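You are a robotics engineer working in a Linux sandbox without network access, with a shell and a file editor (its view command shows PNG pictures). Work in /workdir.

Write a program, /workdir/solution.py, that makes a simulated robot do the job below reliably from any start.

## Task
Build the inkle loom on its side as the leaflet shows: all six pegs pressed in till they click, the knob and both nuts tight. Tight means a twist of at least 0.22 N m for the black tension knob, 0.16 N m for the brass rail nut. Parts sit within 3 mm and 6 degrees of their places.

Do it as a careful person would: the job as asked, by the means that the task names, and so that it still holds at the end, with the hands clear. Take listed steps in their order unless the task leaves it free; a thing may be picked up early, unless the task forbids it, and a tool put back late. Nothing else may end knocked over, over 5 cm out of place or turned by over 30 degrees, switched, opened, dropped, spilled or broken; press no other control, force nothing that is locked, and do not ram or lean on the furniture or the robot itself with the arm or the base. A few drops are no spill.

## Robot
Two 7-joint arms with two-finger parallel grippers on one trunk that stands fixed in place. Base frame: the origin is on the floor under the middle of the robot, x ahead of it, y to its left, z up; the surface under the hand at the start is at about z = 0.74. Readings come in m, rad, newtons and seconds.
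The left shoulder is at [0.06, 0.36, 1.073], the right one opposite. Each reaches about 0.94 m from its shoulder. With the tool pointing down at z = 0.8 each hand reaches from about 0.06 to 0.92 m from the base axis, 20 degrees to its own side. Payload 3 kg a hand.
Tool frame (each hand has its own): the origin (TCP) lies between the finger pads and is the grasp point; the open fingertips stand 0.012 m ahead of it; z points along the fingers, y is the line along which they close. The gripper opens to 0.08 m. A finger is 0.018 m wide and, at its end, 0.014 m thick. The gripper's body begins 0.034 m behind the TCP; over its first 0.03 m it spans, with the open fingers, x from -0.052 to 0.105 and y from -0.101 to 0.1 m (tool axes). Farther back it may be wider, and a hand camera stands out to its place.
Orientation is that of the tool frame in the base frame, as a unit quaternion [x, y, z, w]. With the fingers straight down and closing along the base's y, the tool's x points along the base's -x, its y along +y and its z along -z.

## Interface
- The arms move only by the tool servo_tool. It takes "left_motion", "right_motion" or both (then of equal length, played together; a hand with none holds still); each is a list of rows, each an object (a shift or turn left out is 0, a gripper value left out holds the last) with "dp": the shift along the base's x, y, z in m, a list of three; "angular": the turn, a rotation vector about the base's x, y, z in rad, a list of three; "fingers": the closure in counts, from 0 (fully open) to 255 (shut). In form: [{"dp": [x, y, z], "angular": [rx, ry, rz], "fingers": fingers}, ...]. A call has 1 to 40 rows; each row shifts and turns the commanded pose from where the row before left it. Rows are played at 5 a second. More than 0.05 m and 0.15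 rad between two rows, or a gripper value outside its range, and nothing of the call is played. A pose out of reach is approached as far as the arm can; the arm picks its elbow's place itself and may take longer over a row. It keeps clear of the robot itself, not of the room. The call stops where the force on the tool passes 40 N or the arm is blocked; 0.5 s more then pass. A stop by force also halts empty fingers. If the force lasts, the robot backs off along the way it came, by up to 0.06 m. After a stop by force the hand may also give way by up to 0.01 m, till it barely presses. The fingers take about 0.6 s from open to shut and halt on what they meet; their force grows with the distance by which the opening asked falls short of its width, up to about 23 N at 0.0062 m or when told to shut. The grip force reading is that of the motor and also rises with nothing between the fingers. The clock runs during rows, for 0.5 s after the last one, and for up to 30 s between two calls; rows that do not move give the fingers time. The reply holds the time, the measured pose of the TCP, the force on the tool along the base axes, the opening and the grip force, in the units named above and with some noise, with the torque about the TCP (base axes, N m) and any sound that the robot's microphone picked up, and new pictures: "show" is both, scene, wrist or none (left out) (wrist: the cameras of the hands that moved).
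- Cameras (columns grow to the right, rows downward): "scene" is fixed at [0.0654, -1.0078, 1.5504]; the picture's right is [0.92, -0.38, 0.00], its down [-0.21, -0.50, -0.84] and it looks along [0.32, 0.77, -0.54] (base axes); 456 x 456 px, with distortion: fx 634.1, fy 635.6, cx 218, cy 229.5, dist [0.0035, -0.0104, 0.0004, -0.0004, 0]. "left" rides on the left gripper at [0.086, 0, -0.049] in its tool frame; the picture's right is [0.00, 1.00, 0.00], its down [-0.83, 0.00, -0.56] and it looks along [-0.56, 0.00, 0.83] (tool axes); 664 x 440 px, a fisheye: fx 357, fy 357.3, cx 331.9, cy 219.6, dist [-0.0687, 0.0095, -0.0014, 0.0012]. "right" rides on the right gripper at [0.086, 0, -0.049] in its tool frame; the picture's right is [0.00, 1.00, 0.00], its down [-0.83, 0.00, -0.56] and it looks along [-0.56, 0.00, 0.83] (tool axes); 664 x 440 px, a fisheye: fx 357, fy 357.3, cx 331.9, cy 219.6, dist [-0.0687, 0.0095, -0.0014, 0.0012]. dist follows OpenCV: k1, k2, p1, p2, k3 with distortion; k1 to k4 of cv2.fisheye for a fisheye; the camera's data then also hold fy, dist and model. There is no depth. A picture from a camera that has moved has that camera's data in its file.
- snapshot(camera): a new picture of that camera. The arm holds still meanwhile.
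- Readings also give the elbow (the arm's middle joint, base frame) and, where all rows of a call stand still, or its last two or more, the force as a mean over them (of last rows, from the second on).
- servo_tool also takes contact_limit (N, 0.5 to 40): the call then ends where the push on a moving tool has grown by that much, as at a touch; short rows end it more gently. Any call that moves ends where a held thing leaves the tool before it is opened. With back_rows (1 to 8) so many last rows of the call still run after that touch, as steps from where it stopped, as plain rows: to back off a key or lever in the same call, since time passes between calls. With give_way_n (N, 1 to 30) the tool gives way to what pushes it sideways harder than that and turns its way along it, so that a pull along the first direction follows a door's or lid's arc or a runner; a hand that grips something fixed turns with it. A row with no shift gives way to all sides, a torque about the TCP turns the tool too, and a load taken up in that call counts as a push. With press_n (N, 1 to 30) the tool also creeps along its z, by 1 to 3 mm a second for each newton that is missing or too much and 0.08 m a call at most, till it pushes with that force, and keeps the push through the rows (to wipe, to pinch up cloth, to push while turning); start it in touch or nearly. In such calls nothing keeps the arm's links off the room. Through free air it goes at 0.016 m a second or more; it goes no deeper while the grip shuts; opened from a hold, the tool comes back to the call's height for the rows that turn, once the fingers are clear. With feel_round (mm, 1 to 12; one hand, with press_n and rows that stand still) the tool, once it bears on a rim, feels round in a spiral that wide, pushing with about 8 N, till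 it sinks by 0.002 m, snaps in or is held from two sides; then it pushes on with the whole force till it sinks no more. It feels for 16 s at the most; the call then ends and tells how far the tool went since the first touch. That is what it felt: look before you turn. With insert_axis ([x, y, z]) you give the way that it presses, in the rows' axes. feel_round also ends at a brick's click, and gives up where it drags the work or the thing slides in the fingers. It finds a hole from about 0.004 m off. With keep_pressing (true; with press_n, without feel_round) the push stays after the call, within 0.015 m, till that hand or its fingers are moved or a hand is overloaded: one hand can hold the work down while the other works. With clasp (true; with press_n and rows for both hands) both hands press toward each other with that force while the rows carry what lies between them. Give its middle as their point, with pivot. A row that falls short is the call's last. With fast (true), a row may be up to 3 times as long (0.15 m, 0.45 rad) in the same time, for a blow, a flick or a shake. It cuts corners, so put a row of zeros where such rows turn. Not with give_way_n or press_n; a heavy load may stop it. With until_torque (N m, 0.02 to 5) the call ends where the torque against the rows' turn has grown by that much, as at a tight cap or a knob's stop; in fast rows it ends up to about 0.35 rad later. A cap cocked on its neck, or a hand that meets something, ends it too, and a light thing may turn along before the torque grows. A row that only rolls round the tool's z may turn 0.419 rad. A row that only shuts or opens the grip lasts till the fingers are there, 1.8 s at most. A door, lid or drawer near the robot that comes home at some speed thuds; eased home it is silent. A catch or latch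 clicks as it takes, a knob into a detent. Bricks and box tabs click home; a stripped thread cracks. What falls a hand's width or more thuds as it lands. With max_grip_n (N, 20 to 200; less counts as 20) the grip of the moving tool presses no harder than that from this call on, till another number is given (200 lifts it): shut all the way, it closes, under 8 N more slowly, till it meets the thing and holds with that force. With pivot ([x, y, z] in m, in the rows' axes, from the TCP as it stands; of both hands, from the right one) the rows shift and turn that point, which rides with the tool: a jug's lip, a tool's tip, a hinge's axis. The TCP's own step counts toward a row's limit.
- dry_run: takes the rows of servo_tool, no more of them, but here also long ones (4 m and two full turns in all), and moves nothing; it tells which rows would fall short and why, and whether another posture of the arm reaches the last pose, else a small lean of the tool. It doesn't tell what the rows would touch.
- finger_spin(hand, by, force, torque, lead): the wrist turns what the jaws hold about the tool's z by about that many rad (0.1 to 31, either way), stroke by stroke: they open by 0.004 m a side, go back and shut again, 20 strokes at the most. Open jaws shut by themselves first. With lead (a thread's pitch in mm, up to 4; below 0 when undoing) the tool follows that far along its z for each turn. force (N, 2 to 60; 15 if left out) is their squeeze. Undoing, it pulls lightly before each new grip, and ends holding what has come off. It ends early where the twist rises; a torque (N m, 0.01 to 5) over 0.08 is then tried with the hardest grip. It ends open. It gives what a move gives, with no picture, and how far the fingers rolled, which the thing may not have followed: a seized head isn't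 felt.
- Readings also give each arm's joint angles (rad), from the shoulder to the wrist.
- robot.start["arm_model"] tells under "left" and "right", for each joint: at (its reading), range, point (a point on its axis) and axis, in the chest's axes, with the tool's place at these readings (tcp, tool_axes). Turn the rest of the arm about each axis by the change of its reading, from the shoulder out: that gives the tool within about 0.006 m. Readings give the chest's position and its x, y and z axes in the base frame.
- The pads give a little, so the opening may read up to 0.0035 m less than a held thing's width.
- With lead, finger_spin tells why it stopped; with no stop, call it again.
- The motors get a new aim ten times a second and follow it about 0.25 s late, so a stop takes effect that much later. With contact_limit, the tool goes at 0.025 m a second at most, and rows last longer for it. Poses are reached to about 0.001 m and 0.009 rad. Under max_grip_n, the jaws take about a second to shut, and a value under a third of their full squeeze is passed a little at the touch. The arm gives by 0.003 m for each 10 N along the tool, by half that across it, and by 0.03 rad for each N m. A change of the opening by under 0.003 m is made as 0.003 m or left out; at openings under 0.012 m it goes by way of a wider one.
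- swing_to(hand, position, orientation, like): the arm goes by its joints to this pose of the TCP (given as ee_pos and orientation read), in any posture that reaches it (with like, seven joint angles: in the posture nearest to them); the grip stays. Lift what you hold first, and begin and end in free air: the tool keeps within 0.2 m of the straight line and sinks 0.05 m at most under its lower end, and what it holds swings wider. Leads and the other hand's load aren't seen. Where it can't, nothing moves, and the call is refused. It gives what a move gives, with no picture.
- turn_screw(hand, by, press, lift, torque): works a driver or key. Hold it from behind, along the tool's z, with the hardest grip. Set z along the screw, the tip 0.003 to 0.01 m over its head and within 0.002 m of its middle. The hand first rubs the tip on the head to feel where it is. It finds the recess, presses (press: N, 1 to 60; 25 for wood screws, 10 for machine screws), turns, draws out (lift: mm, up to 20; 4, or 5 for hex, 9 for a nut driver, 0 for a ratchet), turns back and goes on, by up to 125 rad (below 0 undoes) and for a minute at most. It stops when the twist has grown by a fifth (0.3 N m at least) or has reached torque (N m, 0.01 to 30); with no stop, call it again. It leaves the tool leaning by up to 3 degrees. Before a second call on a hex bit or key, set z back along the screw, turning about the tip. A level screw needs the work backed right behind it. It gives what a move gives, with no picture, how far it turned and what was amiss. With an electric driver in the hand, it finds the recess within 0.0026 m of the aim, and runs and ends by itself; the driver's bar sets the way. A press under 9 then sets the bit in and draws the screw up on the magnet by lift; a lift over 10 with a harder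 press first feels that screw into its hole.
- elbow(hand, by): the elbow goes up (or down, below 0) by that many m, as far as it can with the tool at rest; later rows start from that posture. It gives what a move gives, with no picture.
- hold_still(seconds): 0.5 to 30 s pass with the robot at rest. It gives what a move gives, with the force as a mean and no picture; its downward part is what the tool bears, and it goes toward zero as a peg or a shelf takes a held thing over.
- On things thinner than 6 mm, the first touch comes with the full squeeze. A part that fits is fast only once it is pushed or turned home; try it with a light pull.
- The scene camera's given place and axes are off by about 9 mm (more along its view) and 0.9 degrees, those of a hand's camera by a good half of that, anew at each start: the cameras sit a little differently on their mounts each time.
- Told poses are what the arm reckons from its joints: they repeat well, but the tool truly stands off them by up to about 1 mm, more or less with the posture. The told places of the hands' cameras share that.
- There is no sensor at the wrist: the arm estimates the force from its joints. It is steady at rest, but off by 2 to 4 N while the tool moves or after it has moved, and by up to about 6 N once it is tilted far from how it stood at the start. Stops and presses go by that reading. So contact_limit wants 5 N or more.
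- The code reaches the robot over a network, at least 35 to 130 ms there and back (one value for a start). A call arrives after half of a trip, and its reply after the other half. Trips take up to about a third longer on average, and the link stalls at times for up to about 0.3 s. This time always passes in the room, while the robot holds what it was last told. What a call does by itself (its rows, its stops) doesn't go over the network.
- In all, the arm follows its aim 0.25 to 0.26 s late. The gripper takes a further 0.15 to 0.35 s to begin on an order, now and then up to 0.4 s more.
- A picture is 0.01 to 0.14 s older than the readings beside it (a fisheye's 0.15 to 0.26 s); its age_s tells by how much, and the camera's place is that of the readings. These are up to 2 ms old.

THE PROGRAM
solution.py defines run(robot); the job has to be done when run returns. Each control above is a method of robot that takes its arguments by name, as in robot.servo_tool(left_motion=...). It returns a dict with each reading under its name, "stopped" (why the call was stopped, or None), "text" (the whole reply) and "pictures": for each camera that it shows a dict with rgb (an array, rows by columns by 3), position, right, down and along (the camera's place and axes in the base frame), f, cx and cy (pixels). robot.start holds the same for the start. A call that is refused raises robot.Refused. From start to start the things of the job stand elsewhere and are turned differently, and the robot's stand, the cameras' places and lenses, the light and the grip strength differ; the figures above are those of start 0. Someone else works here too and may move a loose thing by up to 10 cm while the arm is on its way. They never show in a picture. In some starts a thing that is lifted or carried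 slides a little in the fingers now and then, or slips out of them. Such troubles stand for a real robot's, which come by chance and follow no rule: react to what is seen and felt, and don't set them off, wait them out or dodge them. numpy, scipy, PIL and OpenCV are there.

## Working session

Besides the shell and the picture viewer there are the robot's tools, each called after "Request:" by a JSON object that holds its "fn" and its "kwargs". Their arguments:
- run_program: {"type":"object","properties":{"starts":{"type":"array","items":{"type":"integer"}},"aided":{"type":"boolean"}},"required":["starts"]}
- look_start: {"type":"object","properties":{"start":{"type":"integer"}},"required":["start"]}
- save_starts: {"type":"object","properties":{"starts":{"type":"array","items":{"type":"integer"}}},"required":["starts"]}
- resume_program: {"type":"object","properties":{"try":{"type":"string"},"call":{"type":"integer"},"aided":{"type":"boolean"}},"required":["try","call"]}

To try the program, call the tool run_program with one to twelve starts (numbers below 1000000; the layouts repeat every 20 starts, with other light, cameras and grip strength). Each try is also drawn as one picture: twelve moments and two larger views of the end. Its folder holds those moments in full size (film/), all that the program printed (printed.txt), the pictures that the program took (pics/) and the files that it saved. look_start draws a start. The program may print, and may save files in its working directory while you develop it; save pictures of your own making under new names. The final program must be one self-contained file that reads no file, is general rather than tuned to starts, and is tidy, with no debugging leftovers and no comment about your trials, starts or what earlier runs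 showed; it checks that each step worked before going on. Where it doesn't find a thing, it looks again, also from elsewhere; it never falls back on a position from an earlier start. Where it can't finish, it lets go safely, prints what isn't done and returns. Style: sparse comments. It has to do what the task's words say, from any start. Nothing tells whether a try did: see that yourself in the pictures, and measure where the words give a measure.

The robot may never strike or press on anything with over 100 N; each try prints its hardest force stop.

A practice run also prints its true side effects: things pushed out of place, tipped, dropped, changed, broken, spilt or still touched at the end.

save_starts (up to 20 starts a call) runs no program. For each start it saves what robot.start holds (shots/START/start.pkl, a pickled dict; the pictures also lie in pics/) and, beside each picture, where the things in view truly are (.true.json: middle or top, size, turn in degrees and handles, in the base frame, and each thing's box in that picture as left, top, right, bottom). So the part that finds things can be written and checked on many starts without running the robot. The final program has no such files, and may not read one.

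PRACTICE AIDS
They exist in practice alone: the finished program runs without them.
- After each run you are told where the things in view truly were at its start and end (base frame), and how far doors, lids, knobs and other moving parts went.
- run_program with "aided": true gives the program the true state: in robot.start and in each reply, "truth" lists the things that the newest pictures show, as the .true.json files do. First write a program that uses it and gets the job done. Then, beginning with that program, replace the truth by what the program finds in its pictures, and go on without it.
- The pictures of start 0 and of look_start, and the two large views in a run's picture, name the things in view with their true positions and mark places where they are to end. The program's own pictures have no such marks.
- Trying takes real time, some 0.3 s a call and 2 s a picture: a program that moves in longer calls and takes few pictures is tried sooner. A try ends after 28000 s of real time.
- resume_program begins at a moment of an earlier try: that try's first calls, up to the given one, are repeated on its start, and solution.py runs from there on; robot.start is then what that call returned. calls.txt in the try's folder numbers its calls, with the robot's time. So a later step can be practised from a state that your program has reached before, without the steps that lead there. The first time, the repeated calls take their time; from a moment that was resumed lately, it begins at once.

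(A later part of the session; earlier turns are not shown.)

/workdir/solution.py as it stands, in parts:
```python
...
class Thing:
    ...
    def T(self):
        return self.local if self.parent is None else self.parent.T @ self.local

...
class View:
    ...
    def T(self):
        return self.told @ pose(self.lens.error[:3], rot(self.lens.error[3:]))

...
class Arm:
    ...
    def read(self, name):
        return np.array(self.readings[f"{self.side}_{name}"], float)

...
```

```bash
cd /workdir; sed -n 1480,1815p solution.py
```

```text
            middle = apply(here, LOOM.solids[0].centre)
            return pose(middle + [*motion[:2], 0], rot(Z * motion[2])) @ pose(-middle) @ here

        def free(T):
            on_board = abs(apply(inverse(self.board.T) @ T, LOOM.solids[0].centre)[:2]) < [0.09, 0.24]
            return (on_board.all() and around.clearance(apply(T, beams)) > tight
                    and Scene([Thing(FRAME, T)]).clearance(points) > touching)

        def spare(T):
            return max([built.clearance(apply(here @ inverse(T), hull), 0.02) for hull in hulls], default=0)

        def cost(motion):
            room = np.minimum(Scene([Thing(LOOM, moved(motion))]).distances(loose), 0.07).sum()
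            return 0.02 * length(motion * [1, 1, 0.3]) - 0.1 * room - spare(moved(motion))

        least = max(spare(here) + 3 * MM, 5 * MM) if part.bottom < FRAME_Z - 5 * MM else np.inf
        motions = np.mgrid[-0.1:0.11:0.01, -0.16:0.17:0.02, -0.45:0.46:0.075].reshape(3, -1).T
        for motion in sorted([m for m in motions if free(moved(m)) and spare(moved(m)) > least], key=cost):
            way = [moved(motion * share) for share in np.linspace(0, 1, 31)]
            if all(free(T) for T in way[3::3]):
                holds = [self.handhold(arm, way[::10], loom) for arm in self.arms]
                if all(hold is not None for hold in holds):
                    return self.slide(way, holds)
        raise Trouble(f"the fingers can't get at the {part.shape.name}")

    def shift_rail(self, part):
        """Lays the rail a little farther from a part that lies against it."""
        self.find_rail()
        rail, across = self.rail, unit(self.rail.T[:3, 1] * [1, 1, 0])
        away = 0.025 * across * np.sign(across @ (rail.position - part.position))
        clear = self.obstacles(rail).clearance(apply(shifted(rail.T, away + 0.012 * Z), skin(RAIL))) > 0
        for grasp in chain(*self.grasps(rail)) if clear and self.within(rail.position + 2 * away) else ():
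            goal = shifted(grasp.hand, away)
            if self.rate(grasp.arm, [shifted(goal, 0.004 * Z)], stroke(rail), rail)[0] > 0:
                return self.set_down(self.pick(rail, grasp), goal)
        raise Trouble(f"the rail can't be moved away from the {part.shape.name}")

    def handhold(self, arm, way, loom):
        """A pose, in the frame's axes, from which the hand can lead its end by the post or by the rail."""
        end = np.sign(self.frame.T[1, 0] * arm.chain.shoulder[1])
        x, z, yaws = (130, POST_TOP + 9, (0, np.pi)) if self.rail in loom else (160, POST_TOP - 5, YAWS)
        for pitch in (0, 0.25, -0.25):
            holds = [pose(np.array([end * x, 0, z]) * MM, hand_axes(yaw, pitch)) for yaw in yaws]
            merit = np.min([self.rate(arm, [T @ hold for hold in holds], (0.045,), *loom) for T in way], 0)
            if merit.max() > 0:
                return holds[merit.argmax()]

    def slide(self, way, holds):
        for arm, hold in zip(self.arms, holds):
            arm.open(0.045)
            (self.travel if arm is self.left else self.cross)(arm, shifted(self.frame.T @ hold, Z * 0.04))
            self.sight(self.frame, self.snap(arm))
            arm.creep(self.frame.T @ hold)
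            arm.settle(self.frame.T @ hold)
        for arm in self.arms:
            arm.open(0)
        rows = {arm.side + "_motion": arm.rows([T @ inverse(way[0]) @ arm.T for T in way[1:]]) for arm in self.arms}
        self.left.call("servo_tool", contact_limit=25, **rows)
        self.frame.put(min(way, key=lambda T: length((T @ holds[0] - self.left.T)[:3, 3])))
        for arm in self.arms:
            arm.open(0.045)
        self.find_plate(self.frame)


# ---------------------------------------------------------------- the job

# Where to try next, in mm along the hand's x and y, when a part has missed its seat.
SEARCH = [(0, 0), (0, 0), (1.3, 0), (-1.3, 0), (0, 1.3), (0, -1.3), (2.6, 0), (-2.6, 0),
          (1.5, 1.5), (-1.5, -1.5), (1.5, -1.5), (-1.5, 1.5)]
SLIDES = (0, 2.5, 5, 7.5)
TRIES = 10
THREADS = {KNOB: (1.25, 0.28), NUT: (1.0, 0.2)}


class Job(Handler):
    def sight_load(self, arm, view, slack, drops=(0,)):
        """Follows the held part, which may have slid in the fingers; slack counts in its own axes."""
        part = arm.load
        seen = Thing(part.shape, pose(), part.copy())
        starts = [shifted(part.T, -Z * drop * MM) for drop in drops]
        if fit_best(seen, starts, [view], self.others(part), slack, (12, 7, 4, 2), lead=0.15) > 0.2:
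            part.put(seen.T, arm)

    def sight_peg(self, arm, hand):
        """Follows the held peg close to this pose, but where the green board lies behind it rather than wood."""
        scene = Scene([self.board, *self.others(self.floor, arm.load)])
        halo = apply(arm.load.local, skin(Shape("halo", [rod(28, (-96, -35), "plain")]), 0.008)) - CAMERA
        hand = raised(hand, SAFE_Z + 0.095)
        shifts = sorted(np.mgrid[-0.2:0.21:0.025, -0.2:0.21:0.025, 0:1].reshape(3, -1).T, key=length)
        goals = [shifted(hand, by) for by in shifts]
        green = [np.mean(scene.cast(apply(T, CAMERA), unit(halo @ T[:3, :3].T))[1] == "green") for T in goals]
        usable = self.room(arm, goals) > 0.18
        self.travel(arm, goals[np.argmax(green - length(shifts) + usable)])
        self.sight_load(arm, self.snap(arm), (0.5, 0.5, 1, 2.5, 2.5, 0), SLIDES)

    def approach(self, arm, seat):
        hand, merit = self.seat_pose(arm, arm.load, arm.load.local, seat)
        if merit < 0:
            raise Trouble(f"the {arm.load.shape.name} can't get to its seat in this grasp")
        if arm.load.shape is PEG:
            self.sight_peg(arm, hand)
        self.travel(arm, shifted(hand, Z * (seat.entry + 22 - max(seat.home, seat.entry - 25)) * MM))

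    def engage(self, arm, seat):
        """Brings a round part over its seat and lowers it until it has entered."""
        part, clicks = arm.load, arm.clicks
        is_peg, hover = part.shape is PEG, 8 if part.shape is PEG else 4
        for k, (x, y) in enumerate(SEARCH):
            if k == 0 or is_peg:
                self.approach(arm, seat)
                view = self.snap(arm)
            if k < 2 and not is_peg:
                self.sight_load(arm, view, (0.4 + 0.3 * k, 0.4 + 0.3 * k, 0.8, 1.5, 1.5, 0), (0,) if k else SLIDES)
            self.sight(self.frame, view)
            across = unit(arm.T[:3, 1] * [1, 1, 0])
            point = self.seated(seat, seat.entry + hover)[:3, 3] + (x * np.cross(across, Z) + y * across) * MM
            goal = upright(part.local, arm.T[:3, :3], point)
            arm.creep(goal)
            arm.settle(goal, apply(part.local, Z * skin(part.shape)[:, 2].min()))
            bears = arm.lower((hover + 7 + 3 * is_peg) * MM)
            # In its hole a peg yields to a push; beside the hole it does not.
            if is_peg and (arm.clicks > clicks or not bears or arm.press(14) > 0.8 * MM):
                return
            if self.height(part) < seat.entry - 4:
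                return
            if k == 0 and not is_peg:
                part.put(shifted(part.T, Z * MM * (seat.entry - self.height(part))), arm)
            arm.shift(Z * MM * hover)
            view = self.snap(arm)
            try:
                self.sight(self.frame, view)
            except Trouble:
                # The frame has come up with the part, so the part is on it after all.
                arm.lower(hover * MM)
                return
        if is_peg:
            self.lay(arm, seat)
        raise Trouble(f"the {part.shape.name} does not find its seat")

    def engage_rail(self, arm, seat):
        """Lowers the rail onto both studs. An end that misses tips it in the fingers, which shows."""
        rail, slack, hung = self.rail, (0.1, 0.5, 3, 0, 3, 0.5), np.ones(2)
        self.approach(arm, seat)
        for x, y in SEARCH[1:]:
            view = self.snap(arm)
            self.sight_load(arm, view, slack, SLIDES)
            self.sight(self.frame, view)
            T = self.seated(seat, seat.entry + 4)
            if T[:3, 0] @ rail.T[:3, 0] < 0:
                T = T @ ABOUT_FACE
            aside = y * hung
            nudge = pose(np.array([x, aside.mean(), 0]) * MM, rot(Z * (aside[1] - aside[0]) / (2 * STUDS[1][0])))
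            goal = T @ nudge @ inverse(rail.local)
            arm.creep(goal)
            arm.settle(goal, rail.local[:3, 3], 0.002)
            arm.lower(0.011)
            self.sight_load(arm, self.snap(arm), slack)
            ends = apply(inverse(self.frame.T) @ rail.T, np.array([(*at, 0) for at in STUDS]) * MM)[:, 2] / MM
            hung = ends > seat.entry - 3
            if not hung.any():
                return
            arm.shift(Z * 0.025, 0.008)
        raise Trouble("the rail does not find its studs")

    def gauge(self, part, seat, view, least=0.25):
        """How many mm above its home the part stands on its seat, or None if it is not seen there."""
        self.sight(self.frame, view)
        seen = Thing(part.shape, pose(), self.frame)
        starts = [self.seated(seat, height) for height in np.arange(seat.home, min(seat.entry, seat.home + 13), 3)]
        slack = {PEG: (1.5, 1.5, 3, 2, 2, 0), RAIL: (0.4, 0.4, 3, 1, 3, 0.2)}.get(part.shape, (0.4, 0.4, 3, 1, 1, 0))
        if fit_best(seen, starts, [view], self.others(part), slack, (6, 4, 2)) > least:
            part.put(seen.T, self.frame)
            return self.height(part) - seat.home

    def inspect(self, arm, part, seat):
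        arm.shift(Z * 0.05, 0.015)
        gap = self.gauge(part, seat, self.snap(arm))
        for yaw in (-0.9, 0.9):
            if gap is None:
                gap = self.gauge(part, seat, self.look(arm, self.seated(seat, seat.home)[:3, 3], 0.18, yaw, 0.1))
        if gap is None:
            part.put(pose([*part.position[:2], BOARD_Z]))
            raise Trouble(f"the {part.shape.name} is not on its seat")
        return gap

    def straddle(self, part, seat, openings, above):
        """Puts a hand over a part that is on its seat, the TCP so many mm above the part's origin."""
        poses = [pose(part.position + Z * above * MM, hand_axes(yaw)) for yaw in YAWS]
        merits = [(self.rate(arm, poses, openings, part), arm) for arm in self.arms]
        merit, arm = max(merits, key=lambda pair: pair[0].max())
        if merit.max() < 0:
            raise Trouble(f"no hand gets at the {part.shape.name}")
        goal = poses[merit.argmax()]
        arm.open(max(openings))
        self.travel(arm, shifted(goal, Z * 0.04))
        self.gauge(part, seat, self.snap(arm))
        goal[:2, 3] = part.position[:2]
        arm.creep(goal)
        arm.settle(goal)
        return arm

    def press_in(self, peg, seat):
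        """Presses a peg home in the grip or, if that does not make it click, with the fingertips."""
        clicks = self.left.clicks + self.right.clicks
        if peg.parent is not self.frame:
            arm = self.fetch(peg, seat)
            self.engage(arm, seat)
            if self.left.clicks + self.right.clicks == clicks:
                arm.press(17)
            self.release(arm, self.frame)
            arm.shift(Z * 0.03)
        if self.left.clicks + self.right.clicks == clicks:
            arm = self.straddle(peg, seat, (0,), 20)
            if not arm.lower(0.012 + (self.height(peg) - seat.home) * MM):
                peg.put(pose([*peg.position[:2], BOARD_Z]))
                raise Trouble("the peg is not in its hole")
            arm.press(32)
            gap = arm.T[2, 3] - 0.012 - self.seated(seat, seat.home)[2, 3]
            arm.shift(Z * 0.03)
            if self.left.clicks + self.right.clicks == clicks and gap > 1.5 * MM:
                raise Trouble("the peg is not home")

    def slip_on(self, part, seat):
        if part.parent is self.frame and self.height(part) < seat.home + 2:
            return
        arm = self.fetch(part, seat)
        (self.engage_rail if part is self.rail else self.engage)(arm, seat)
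        drops = np.arange(0, self.height(part) - seat.home + 4, 2) * MM
        free = self.rate(arm, [shifted(arm.T, -Z * drop) for drop in drops], stroke(part), part) > 0
        arm.lower(drops[np.cumprod(free).sum() - 1] * free[0], 0.003)
        if self.height(part) > seat.entry - (5 if part is self.rail else 15):
            raise Trouble(f"the {part.shape.name} sticks on its way down")
        self.release(arm, self.frame)
        if self.inspect(arm, part, seat) > 2:
            raise Trouble(f"the {part.shape.name} is not home")

    def screw_on(self, part, seat):
        lead, torque = THREADS[part.shape]
        if part.parent is self.frame:
            arm = self.straddle(part, seat, stroke(part), 4)
        else:
            arm = self.fetch(part, seat)
            self.engage(arm, seat)
            arm.lower(0.006)
            arm.load = None
            part.put(part.T, self.frame)
        gap = seat.entry - seat.home
        for _ in range(8):
            # Near home the fingers squeeze harder, lest they slip before the twist is felt.
            stopped = arm.call("finger_spin", hand=arm.side, by=4 * np.pi, lead=lead, torque=torque,
                               force=25 if gap < 0.5 else 15)["stopped"]
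            gap = self.gauge(part, seat, self.snap(arm))
            if gap is None:
                break
            arm.settle(pose(self.seated(seat, seat.home + gap + 4)[:3, 3], turn_onto(arm.T[:3, 2], -Z) @ arm.T[:3, :3]))
            if stopped and gap < 1.5:
                self.tighten(arm, part, seat)
                if self.inspect(arm, part, seat) < 2:
                    return
                break
        self.inspect(arm, part, seat)
        raise Trouble(f"the {part.shape.name} is not tight")

    def tighten(self, arm, part, seat):
        """Turns on with the hardest grip until the frame turns along or the fingers must have slipped."""
        centre, start = self.seated(seat, 0)[:3, 3], heading(self.frame.T[:3, 0])
        rolls = [pose(centre, rot(-Z * turn)) @ pose(-centre) for turn in (0.04, 0.08)]
        arm.open(0)
        with suppress(Trouble):
            for _ in range(8):
                arm.play([{"angular": [0, 0, -0.02]}] * 4)
                self.sight(self.frame, self.snap(arm), *[roll @ self.frame.T for roll in rolls])
                if abs(wrap(heading(self.frame.T[:3, 0]) - start)) > 0.04:
                    break
        arm.open(gape(part))

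    def steps(self):
        holes = sorted(HOLES, key=lambda at: -length(self.seated(Seat(at, 0, 0), 0)[:3, 3] - self.left.chain.shoulder))
        return [*[(self.press_in, peg, Seat(at, 91, 80)) for peg, at in zip(self.pegs, holes)],
                (self.slip_on, self.washer, Seat(BOLT, BOLT_TIP + 1.5, 1.5)),
                (self.slip_on, self.sleeve, Seat(BOLT, BOLT_TIP + 35, 38)),
                (self.screw_on, self.knob, Seat(BOLT, BOLT_TIP + 11.5, 84.5)),
                (self.slip_on, self.rail, Seat((0, 0), STUD_TIP + 6, POST_TOP + 6)),
                *[(self.screw_on, nut, Seat(at, STUD_TIP + 11.5, POST_TOP + 23.5))
                  for nut, at in zip(self.nuts, STUDS)]]

    def recover(self, part, seat):
        """Sees where things are now. Loads are put back, but a peg is kept, and so is a part whose seat has moved."""
        before = self.seated(seat, 0)
        self.find_plate(self.frame)
        keep = part.shape is PEG or length((self.seated(seat, 0) - before)[:3, 3]) > 0.005
        for arm in self.arms:
            if not arm.load:
                arm.open(0.06)
            elif not (keep and arm.load is part):
                self.put_back(arm)
        spot = self.seated(seat, seat.home)[:3, 3]
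        if part.parent in (None, self.frame) and length((part.position - spot)[:2]) < 0.02:
            views = [self.look(self.nearest(spot), spot, 0.2, yaw, 0.1) for yaw in (-0.9, 0.9)]
            if None in [self.gauge(part, seat, view, 0.35) for view in views]:
                part.put(pose([*spot[:2], BOARD_Z]))
        if part.shape is PEG and part.parent not in self.arms:
            self.count_pegs()

    def attempt(self, step, *task):
        for count in range(TRIES):
            self.margin = MARGIN * 0.8 ** count
            try:
                if count and task:
                    self.recover(*task)
                return step(*task)
            except self.mishaps as trouble:
                if count == TRIES - 1:
                    raise
                print(f"Trying again, as {trouble}.")

    def build(self):
        todo = [*self.pegs, self.washer, self.sleeve, self.knob, self.rail, *self.nuts]
        try:
            self.attempt(self.survey)
            for step, part, seat in self.steps():
                self.attempt(step, part, seat)
                part.put(self.seated(seat, seat.home), self.frame)
                todo.remove(part)
            print("The loom is built.")
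        except self.mishaps as trouble:
            print(f"Giving up, as {trouble}. Not done: {', '.join(part.shape.name for part in todo)}.")
        for action, arm in product((self.put_back, self.put_back, self.park), self.arms):
            with suppress(*self.mishaps):
                action(arm)


def run(robot):
    Job(robot).build()
```

```bash
cd /workdir; cp dev/final_049.py solution.py; cat >> solution.py <<'EOF'


import traceback
_call = Arm.call


def _logged(self, control, **arguments):
    reply = _call(self, control, **arguments)
    s = reply.get("stopped")
    f = np.linalg.norm(self.read("wrist_force"))
    if (s and control != "finger_spin" and "contact_limit" not in arguments) or (s and "40" in s) or f > 33:
        names = [fr.name for fr in traceback.extract_stack()[-8:-1]]
        print(reply.get("t"), control, names, repr(s), np.round(self.read("wrist_force"), 1), np.round(self.T[:3, 3], 3))
    return reply


Arm.call = _logged
EOF
grep -n "^class " solution.py
```

```text
19:class Trouble(Exception):
93:class Shape:
158:class Thing:
213:class Scene:
275:class Lens:
282:class View:
688:class Chain:
742:class Arm:
887:class Cell:
1011:class Bench(Cell):
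1270:class Handler(Bench):
1554:class Job(Handler):
```

Request:
{"fn": "run_program", "kwargs": {"starts": [3005], "aided": true}}

```text
start 3005: the program ran to its end; ended at 1713 s after 1042 calls; force stops 0; side effects: none; picture: runs/051_start3005/film.png
truly, at the start (base frame, m): loom frame middle [0.471, -0.073, 0.812], turned -90.0 degrees; steel loom washer middle [0.375, -0.323, 0.758], turned -90.0 degrees; dark tension sleeve middle [0.502, -0.341, 0.785], turned -38.0 degrees; dark side rail middle [0.329, -0.022, 0.763], turned 85.0 degrees; warp peg middle [0.385, 0.252, 0.801], turned -90.0 degrees; warp peg middle [0.385, 0.197, 0.801], turned -90.0 degrees; warp peg middle [0.445, 0.252, 0.801], turned -90.0 degrees; warp peg middle [0.445, 0.197, 0.801], turned -90.0 degrees; warp peg middle [0.505, 0.252, 0.801], turned -90.0 degrees; warp peg middle [0.505, 0.197, 0.801], turned -90.0 degrees; black tension knob middle [0.408, -0.456, 0.75], turned -32.0 degrees; brass rail nut middle [0.366, -0.381, 0.758], turned 111.0 degrees; brass rail nut middle [0.541, -0.283, 0.758], turned 12.0 degrees; warp peg holder middle [0.445, 0.225, 0.759], turned -90.0 degrees; green project board middle [0.435, -0.073, 0.748], turned -90.0 degrees; loom leaflet middle [0.781, -0.051, 0.873], turned -101.0 degrees
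truly, at the end (base frame, m): loom frame middle [0.459, -0.072, 0.812], turned -95.0 degrees; steel loom washer middle [0.513, 0.049, 0.77], turned -95.0 degrees; dark tension sleeve middle [0.513, 0.048, 0.807], turned -43.0 degrees; dark side rail middle [0.388, -0.065, 0.855], turned 85.0 degrees; warp peg middle [0.536, -0.044, 0.803], turned -95.0 degrees; warp peg middle [0.521, -0.208, 0.803], turned -94.0 degrees; warp peg middle [0.473, -0.038, 0.803], turned -96.0 degrees; warp peg middle [0.458, -0.203, 0.803], turned -95.0 degrees; warp peg middle [0.392, -0.031, 0.803], turned -96.0 degrees; warp peg middle [0.383, -0.13, 0.803], turned -95.0 degrees; black tension knob middle [0.513, 0.048, 0.85], turned -150.0 degrees; brass rail nut middle [0.403, 0.094, 0.869], turned 83.0 degrees; brass rail nut middle [0.374, -0.225, 0.869], turned -59.0 degrees; swift arm middle [0.53, 0.642, 0.748], turned -90.0 degrees
The loom is built.
```

```bash
cd /workdir; cp dev/final_049.py solution.py; cmp solution.py runs/050_start3005/solution.py && cmp solution.py runs/049_start3008/solution.py && echo "identical to the version tried in runs 049 and 050"; python -m py_compile solution.py && echo compiles; grep -n -E "traceback|_logged|truth|pickle|imwrite|\.save\(|[^._a-z]open\(" solution.py; tail -4 solution.py; echo; for d in runs/049_start* runs/050_start*; do echo "$(basename $d): $(tr '\n' '|' < $d/printed.txt)"; done; echo; cat runs/049_start*/printed.txt runs/050_start*/printed.txt | sort | uniq -c | sort -rn; grep -l "slipped" runs/049_start*/printed.txt runs/050_start*/printed.txt | wc -l
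```

```text
identical to the version tried in runs 049 and 050
compiles
853:    def open(self, width):


def run(robot):
    Job(robot).build()

049_start3008: Trying again, as the nut is not where it was.|The loom is built.|
049_start3009: The loom is built.|
049_start3010: The loom is built.|
049_start3011: Trying again, as the nut slipped out of the fingers.|The loom is built.|
049_start3012: Trying again, as the knob is not where it was.|The loom is built.|
049_start3013: Trying again, as the peg slipped out of the fingers.|Trying again, as the fingers missed the knob.|Trying again, as the rail slipped out of the fingers.|Trying again, as the nut slipped out of the fingers.|The loom is built.|
049_start3014: The loom is built.|
049_start3015: The loom is built.|
049_start3016: Trying again, as the rail is not home.|Trying again, as the nut is not where it was.|The loom is built.|
049_start3017: The loom is built.|
049_start3018: The loom is built.|
049_start3019: The loom is built.|
050_start3000: Trying again, as the left arm finds no way there.|Trying again, as the left arm finds no way there.|Trying again, as the knob is not where it was.|Trying again, as the rail slipped out of the fingers.|Trying again, as the nut slipped out of the fingers.|Trying again, as the nut slipped out of the fingers.|The loom is built.|
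050_start3001: The loom is built.|
050_start3002: The loom is built.|
050_start3003: Trying again, as the nut is not where it was.|The loom is built.|
050_start3004: The loom is built.|
050_start3005: The loom is built.|
050_start3006: Trying again, as the peg slipped out of the fingers.|The loom is built.|
050_start3007: The loom is built.|
050_start4010: The loom is built.|
050_start4013: The loom is built.|
050_start4016: The loom is built.|
050_start4019: Trying again, as the peg slipped out of the fingers.|Trying again, as the fingers missed the peg.|The loom is built.|

     24 The loom is built.
      4 Trying again, as the nut slipped out of the fingers.
      3 Trying again, as the peg slipped out of the fingers.
      3 Trying again, as the nut is not where it was.
      2 Trying again, as the rail slipped out of the fingers.
      2 Trying again, as the left arm finds no way there.
      2 Trying again, as the knob is not where it was.
      1 Trying again, as the rail is not home.
      1 Trying again, as the fingers missed the peg.
      1 Trying again, as the fingers missed the knob.
5
```

Request:
{"fn": "run_program", "kwargs": {"starts": [4005], "aided": false}}

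```text
start 4005: the program ran to its end; ended at 1965 s after 1174 calls; force stops 0; side effects: none; picture: runs/052_start4005/film.png
truly, at the start (base frame, m): loom frame middle [0.471, -0.073, 0.812], turned -90.0 degrees; steel loom washer middle [0.375, -0.323, 0.758], turned -90.0 degrees; dark tension sleeve middle [0.502, -0.341, 0.785], turned -38.0 degrees; dark side rail middle [0.329, -0.022, 0.763], turned 85.0 degrees; warp peg middle [0.385, 0.252, 0.801], turned -90.0 degrees; warp peg middle [0.385, 0.197, 0.801], turned -90.0 degrees; warp peg middle [0.445, 0.252, 0.801], turned -90.0 degrees; warp peg middle [0.445, 0.197, 0.801], turned -90.0 degrees; warp peg middle [0.505, 0.252, 0.801], turned -90.0 degrees; warp peg middle [0.505, 0.197, 0.801], turned -90.0 degrees; black tension knob middle [0.408, -0.456, 0.75], turned -32.0 degrees; brass rail nut middle [0.366, -0.381, 0.758], turned 111.0 degrees; brass rail nut middle [0.541, -0.283, 0.758], turned 12.0 degrees; loom leaflet middle [0.781, -0.052, 0.873], turned -101.0 degrees; green project board middle [0.435, -0.073, 0.748], turned -90.0 degrees; warp peg holder middle [0.445, 0.224, 0.759], turned -90.0 degrees
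truly, at the end (base frame, m): loom frame middle [0.461, -0.074, 0.812], turned -95.0 degrees; steel loom washer middle [0.515, 0.047, 0.77], turned -94.0 degrees; dark tension sleeve middle [0.515, 0.046, 0.807], turned -43.0 degrees; dark side rail middle [0.39, -0.068, 0.855], turned 85.0 degrees; warp peg middle [0.538, -0.046, 0.803], turned -96.0 degrees; warp peg middle [0.523, -0.21, 0.803], turned -81.0 degrees; warp peg middle [0.475, -0.04, 0.803], turned -95.0 degrees; warp peg middle [0.46, -0.204, 0.803], turned -95.0 degrees; warp peg middle [0.394, -0.032, 0.802], turned -95.0 degrees; warp peg middle [0.384, -0.132, 0.803], turned -96.0 degrees; black tension knob middle [0.515, 0.046, 0.85], turned -44.0 degrees; brass rail nut middle [0.375, -0.227, 0.869], turned 155.0 degrees; brass rail nut middle [0.406, 0.092, 0.869], turned -7.0 degrees
Trying again, as the rail slipped out of the fingers.
Trying again, as the nut is not where it was.
The loom is built.
```

```bash
cd /workdir; cmp solution.py dev/final_049.py && cmp solution.py runs/052_start4005/solution.py && echo "final file in place"; cat runs/049_start*/printed.txt runs/050_start*/printed.txt runs/052_start*/printed.txt | sort | uniq -c | sort -rn; grep -l slipped runs/049_start*/printed.txt runs/050_start*/printed.txt runs/052_start*/printed.txt | wc -l
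```

```text
final file in place
     25 The loom is built.
      4 Trying again, as the nut slipped out of the fingers.
      4 Trying again, as the nut is not where it was.
      3 Trying again, as the rail slipped out of the fingers.
      3 Trying again, as the peg slipped out of the fingers.
      2 Trying again, as the left arm finds no way there.
      2 Trying again, as the knob is not where it was.
      1 Trying again, as the rail is not home.
      1 Trying again, as the fingers missed the peg.
      1 Trying again, as the fingers missed the knob.
6
```

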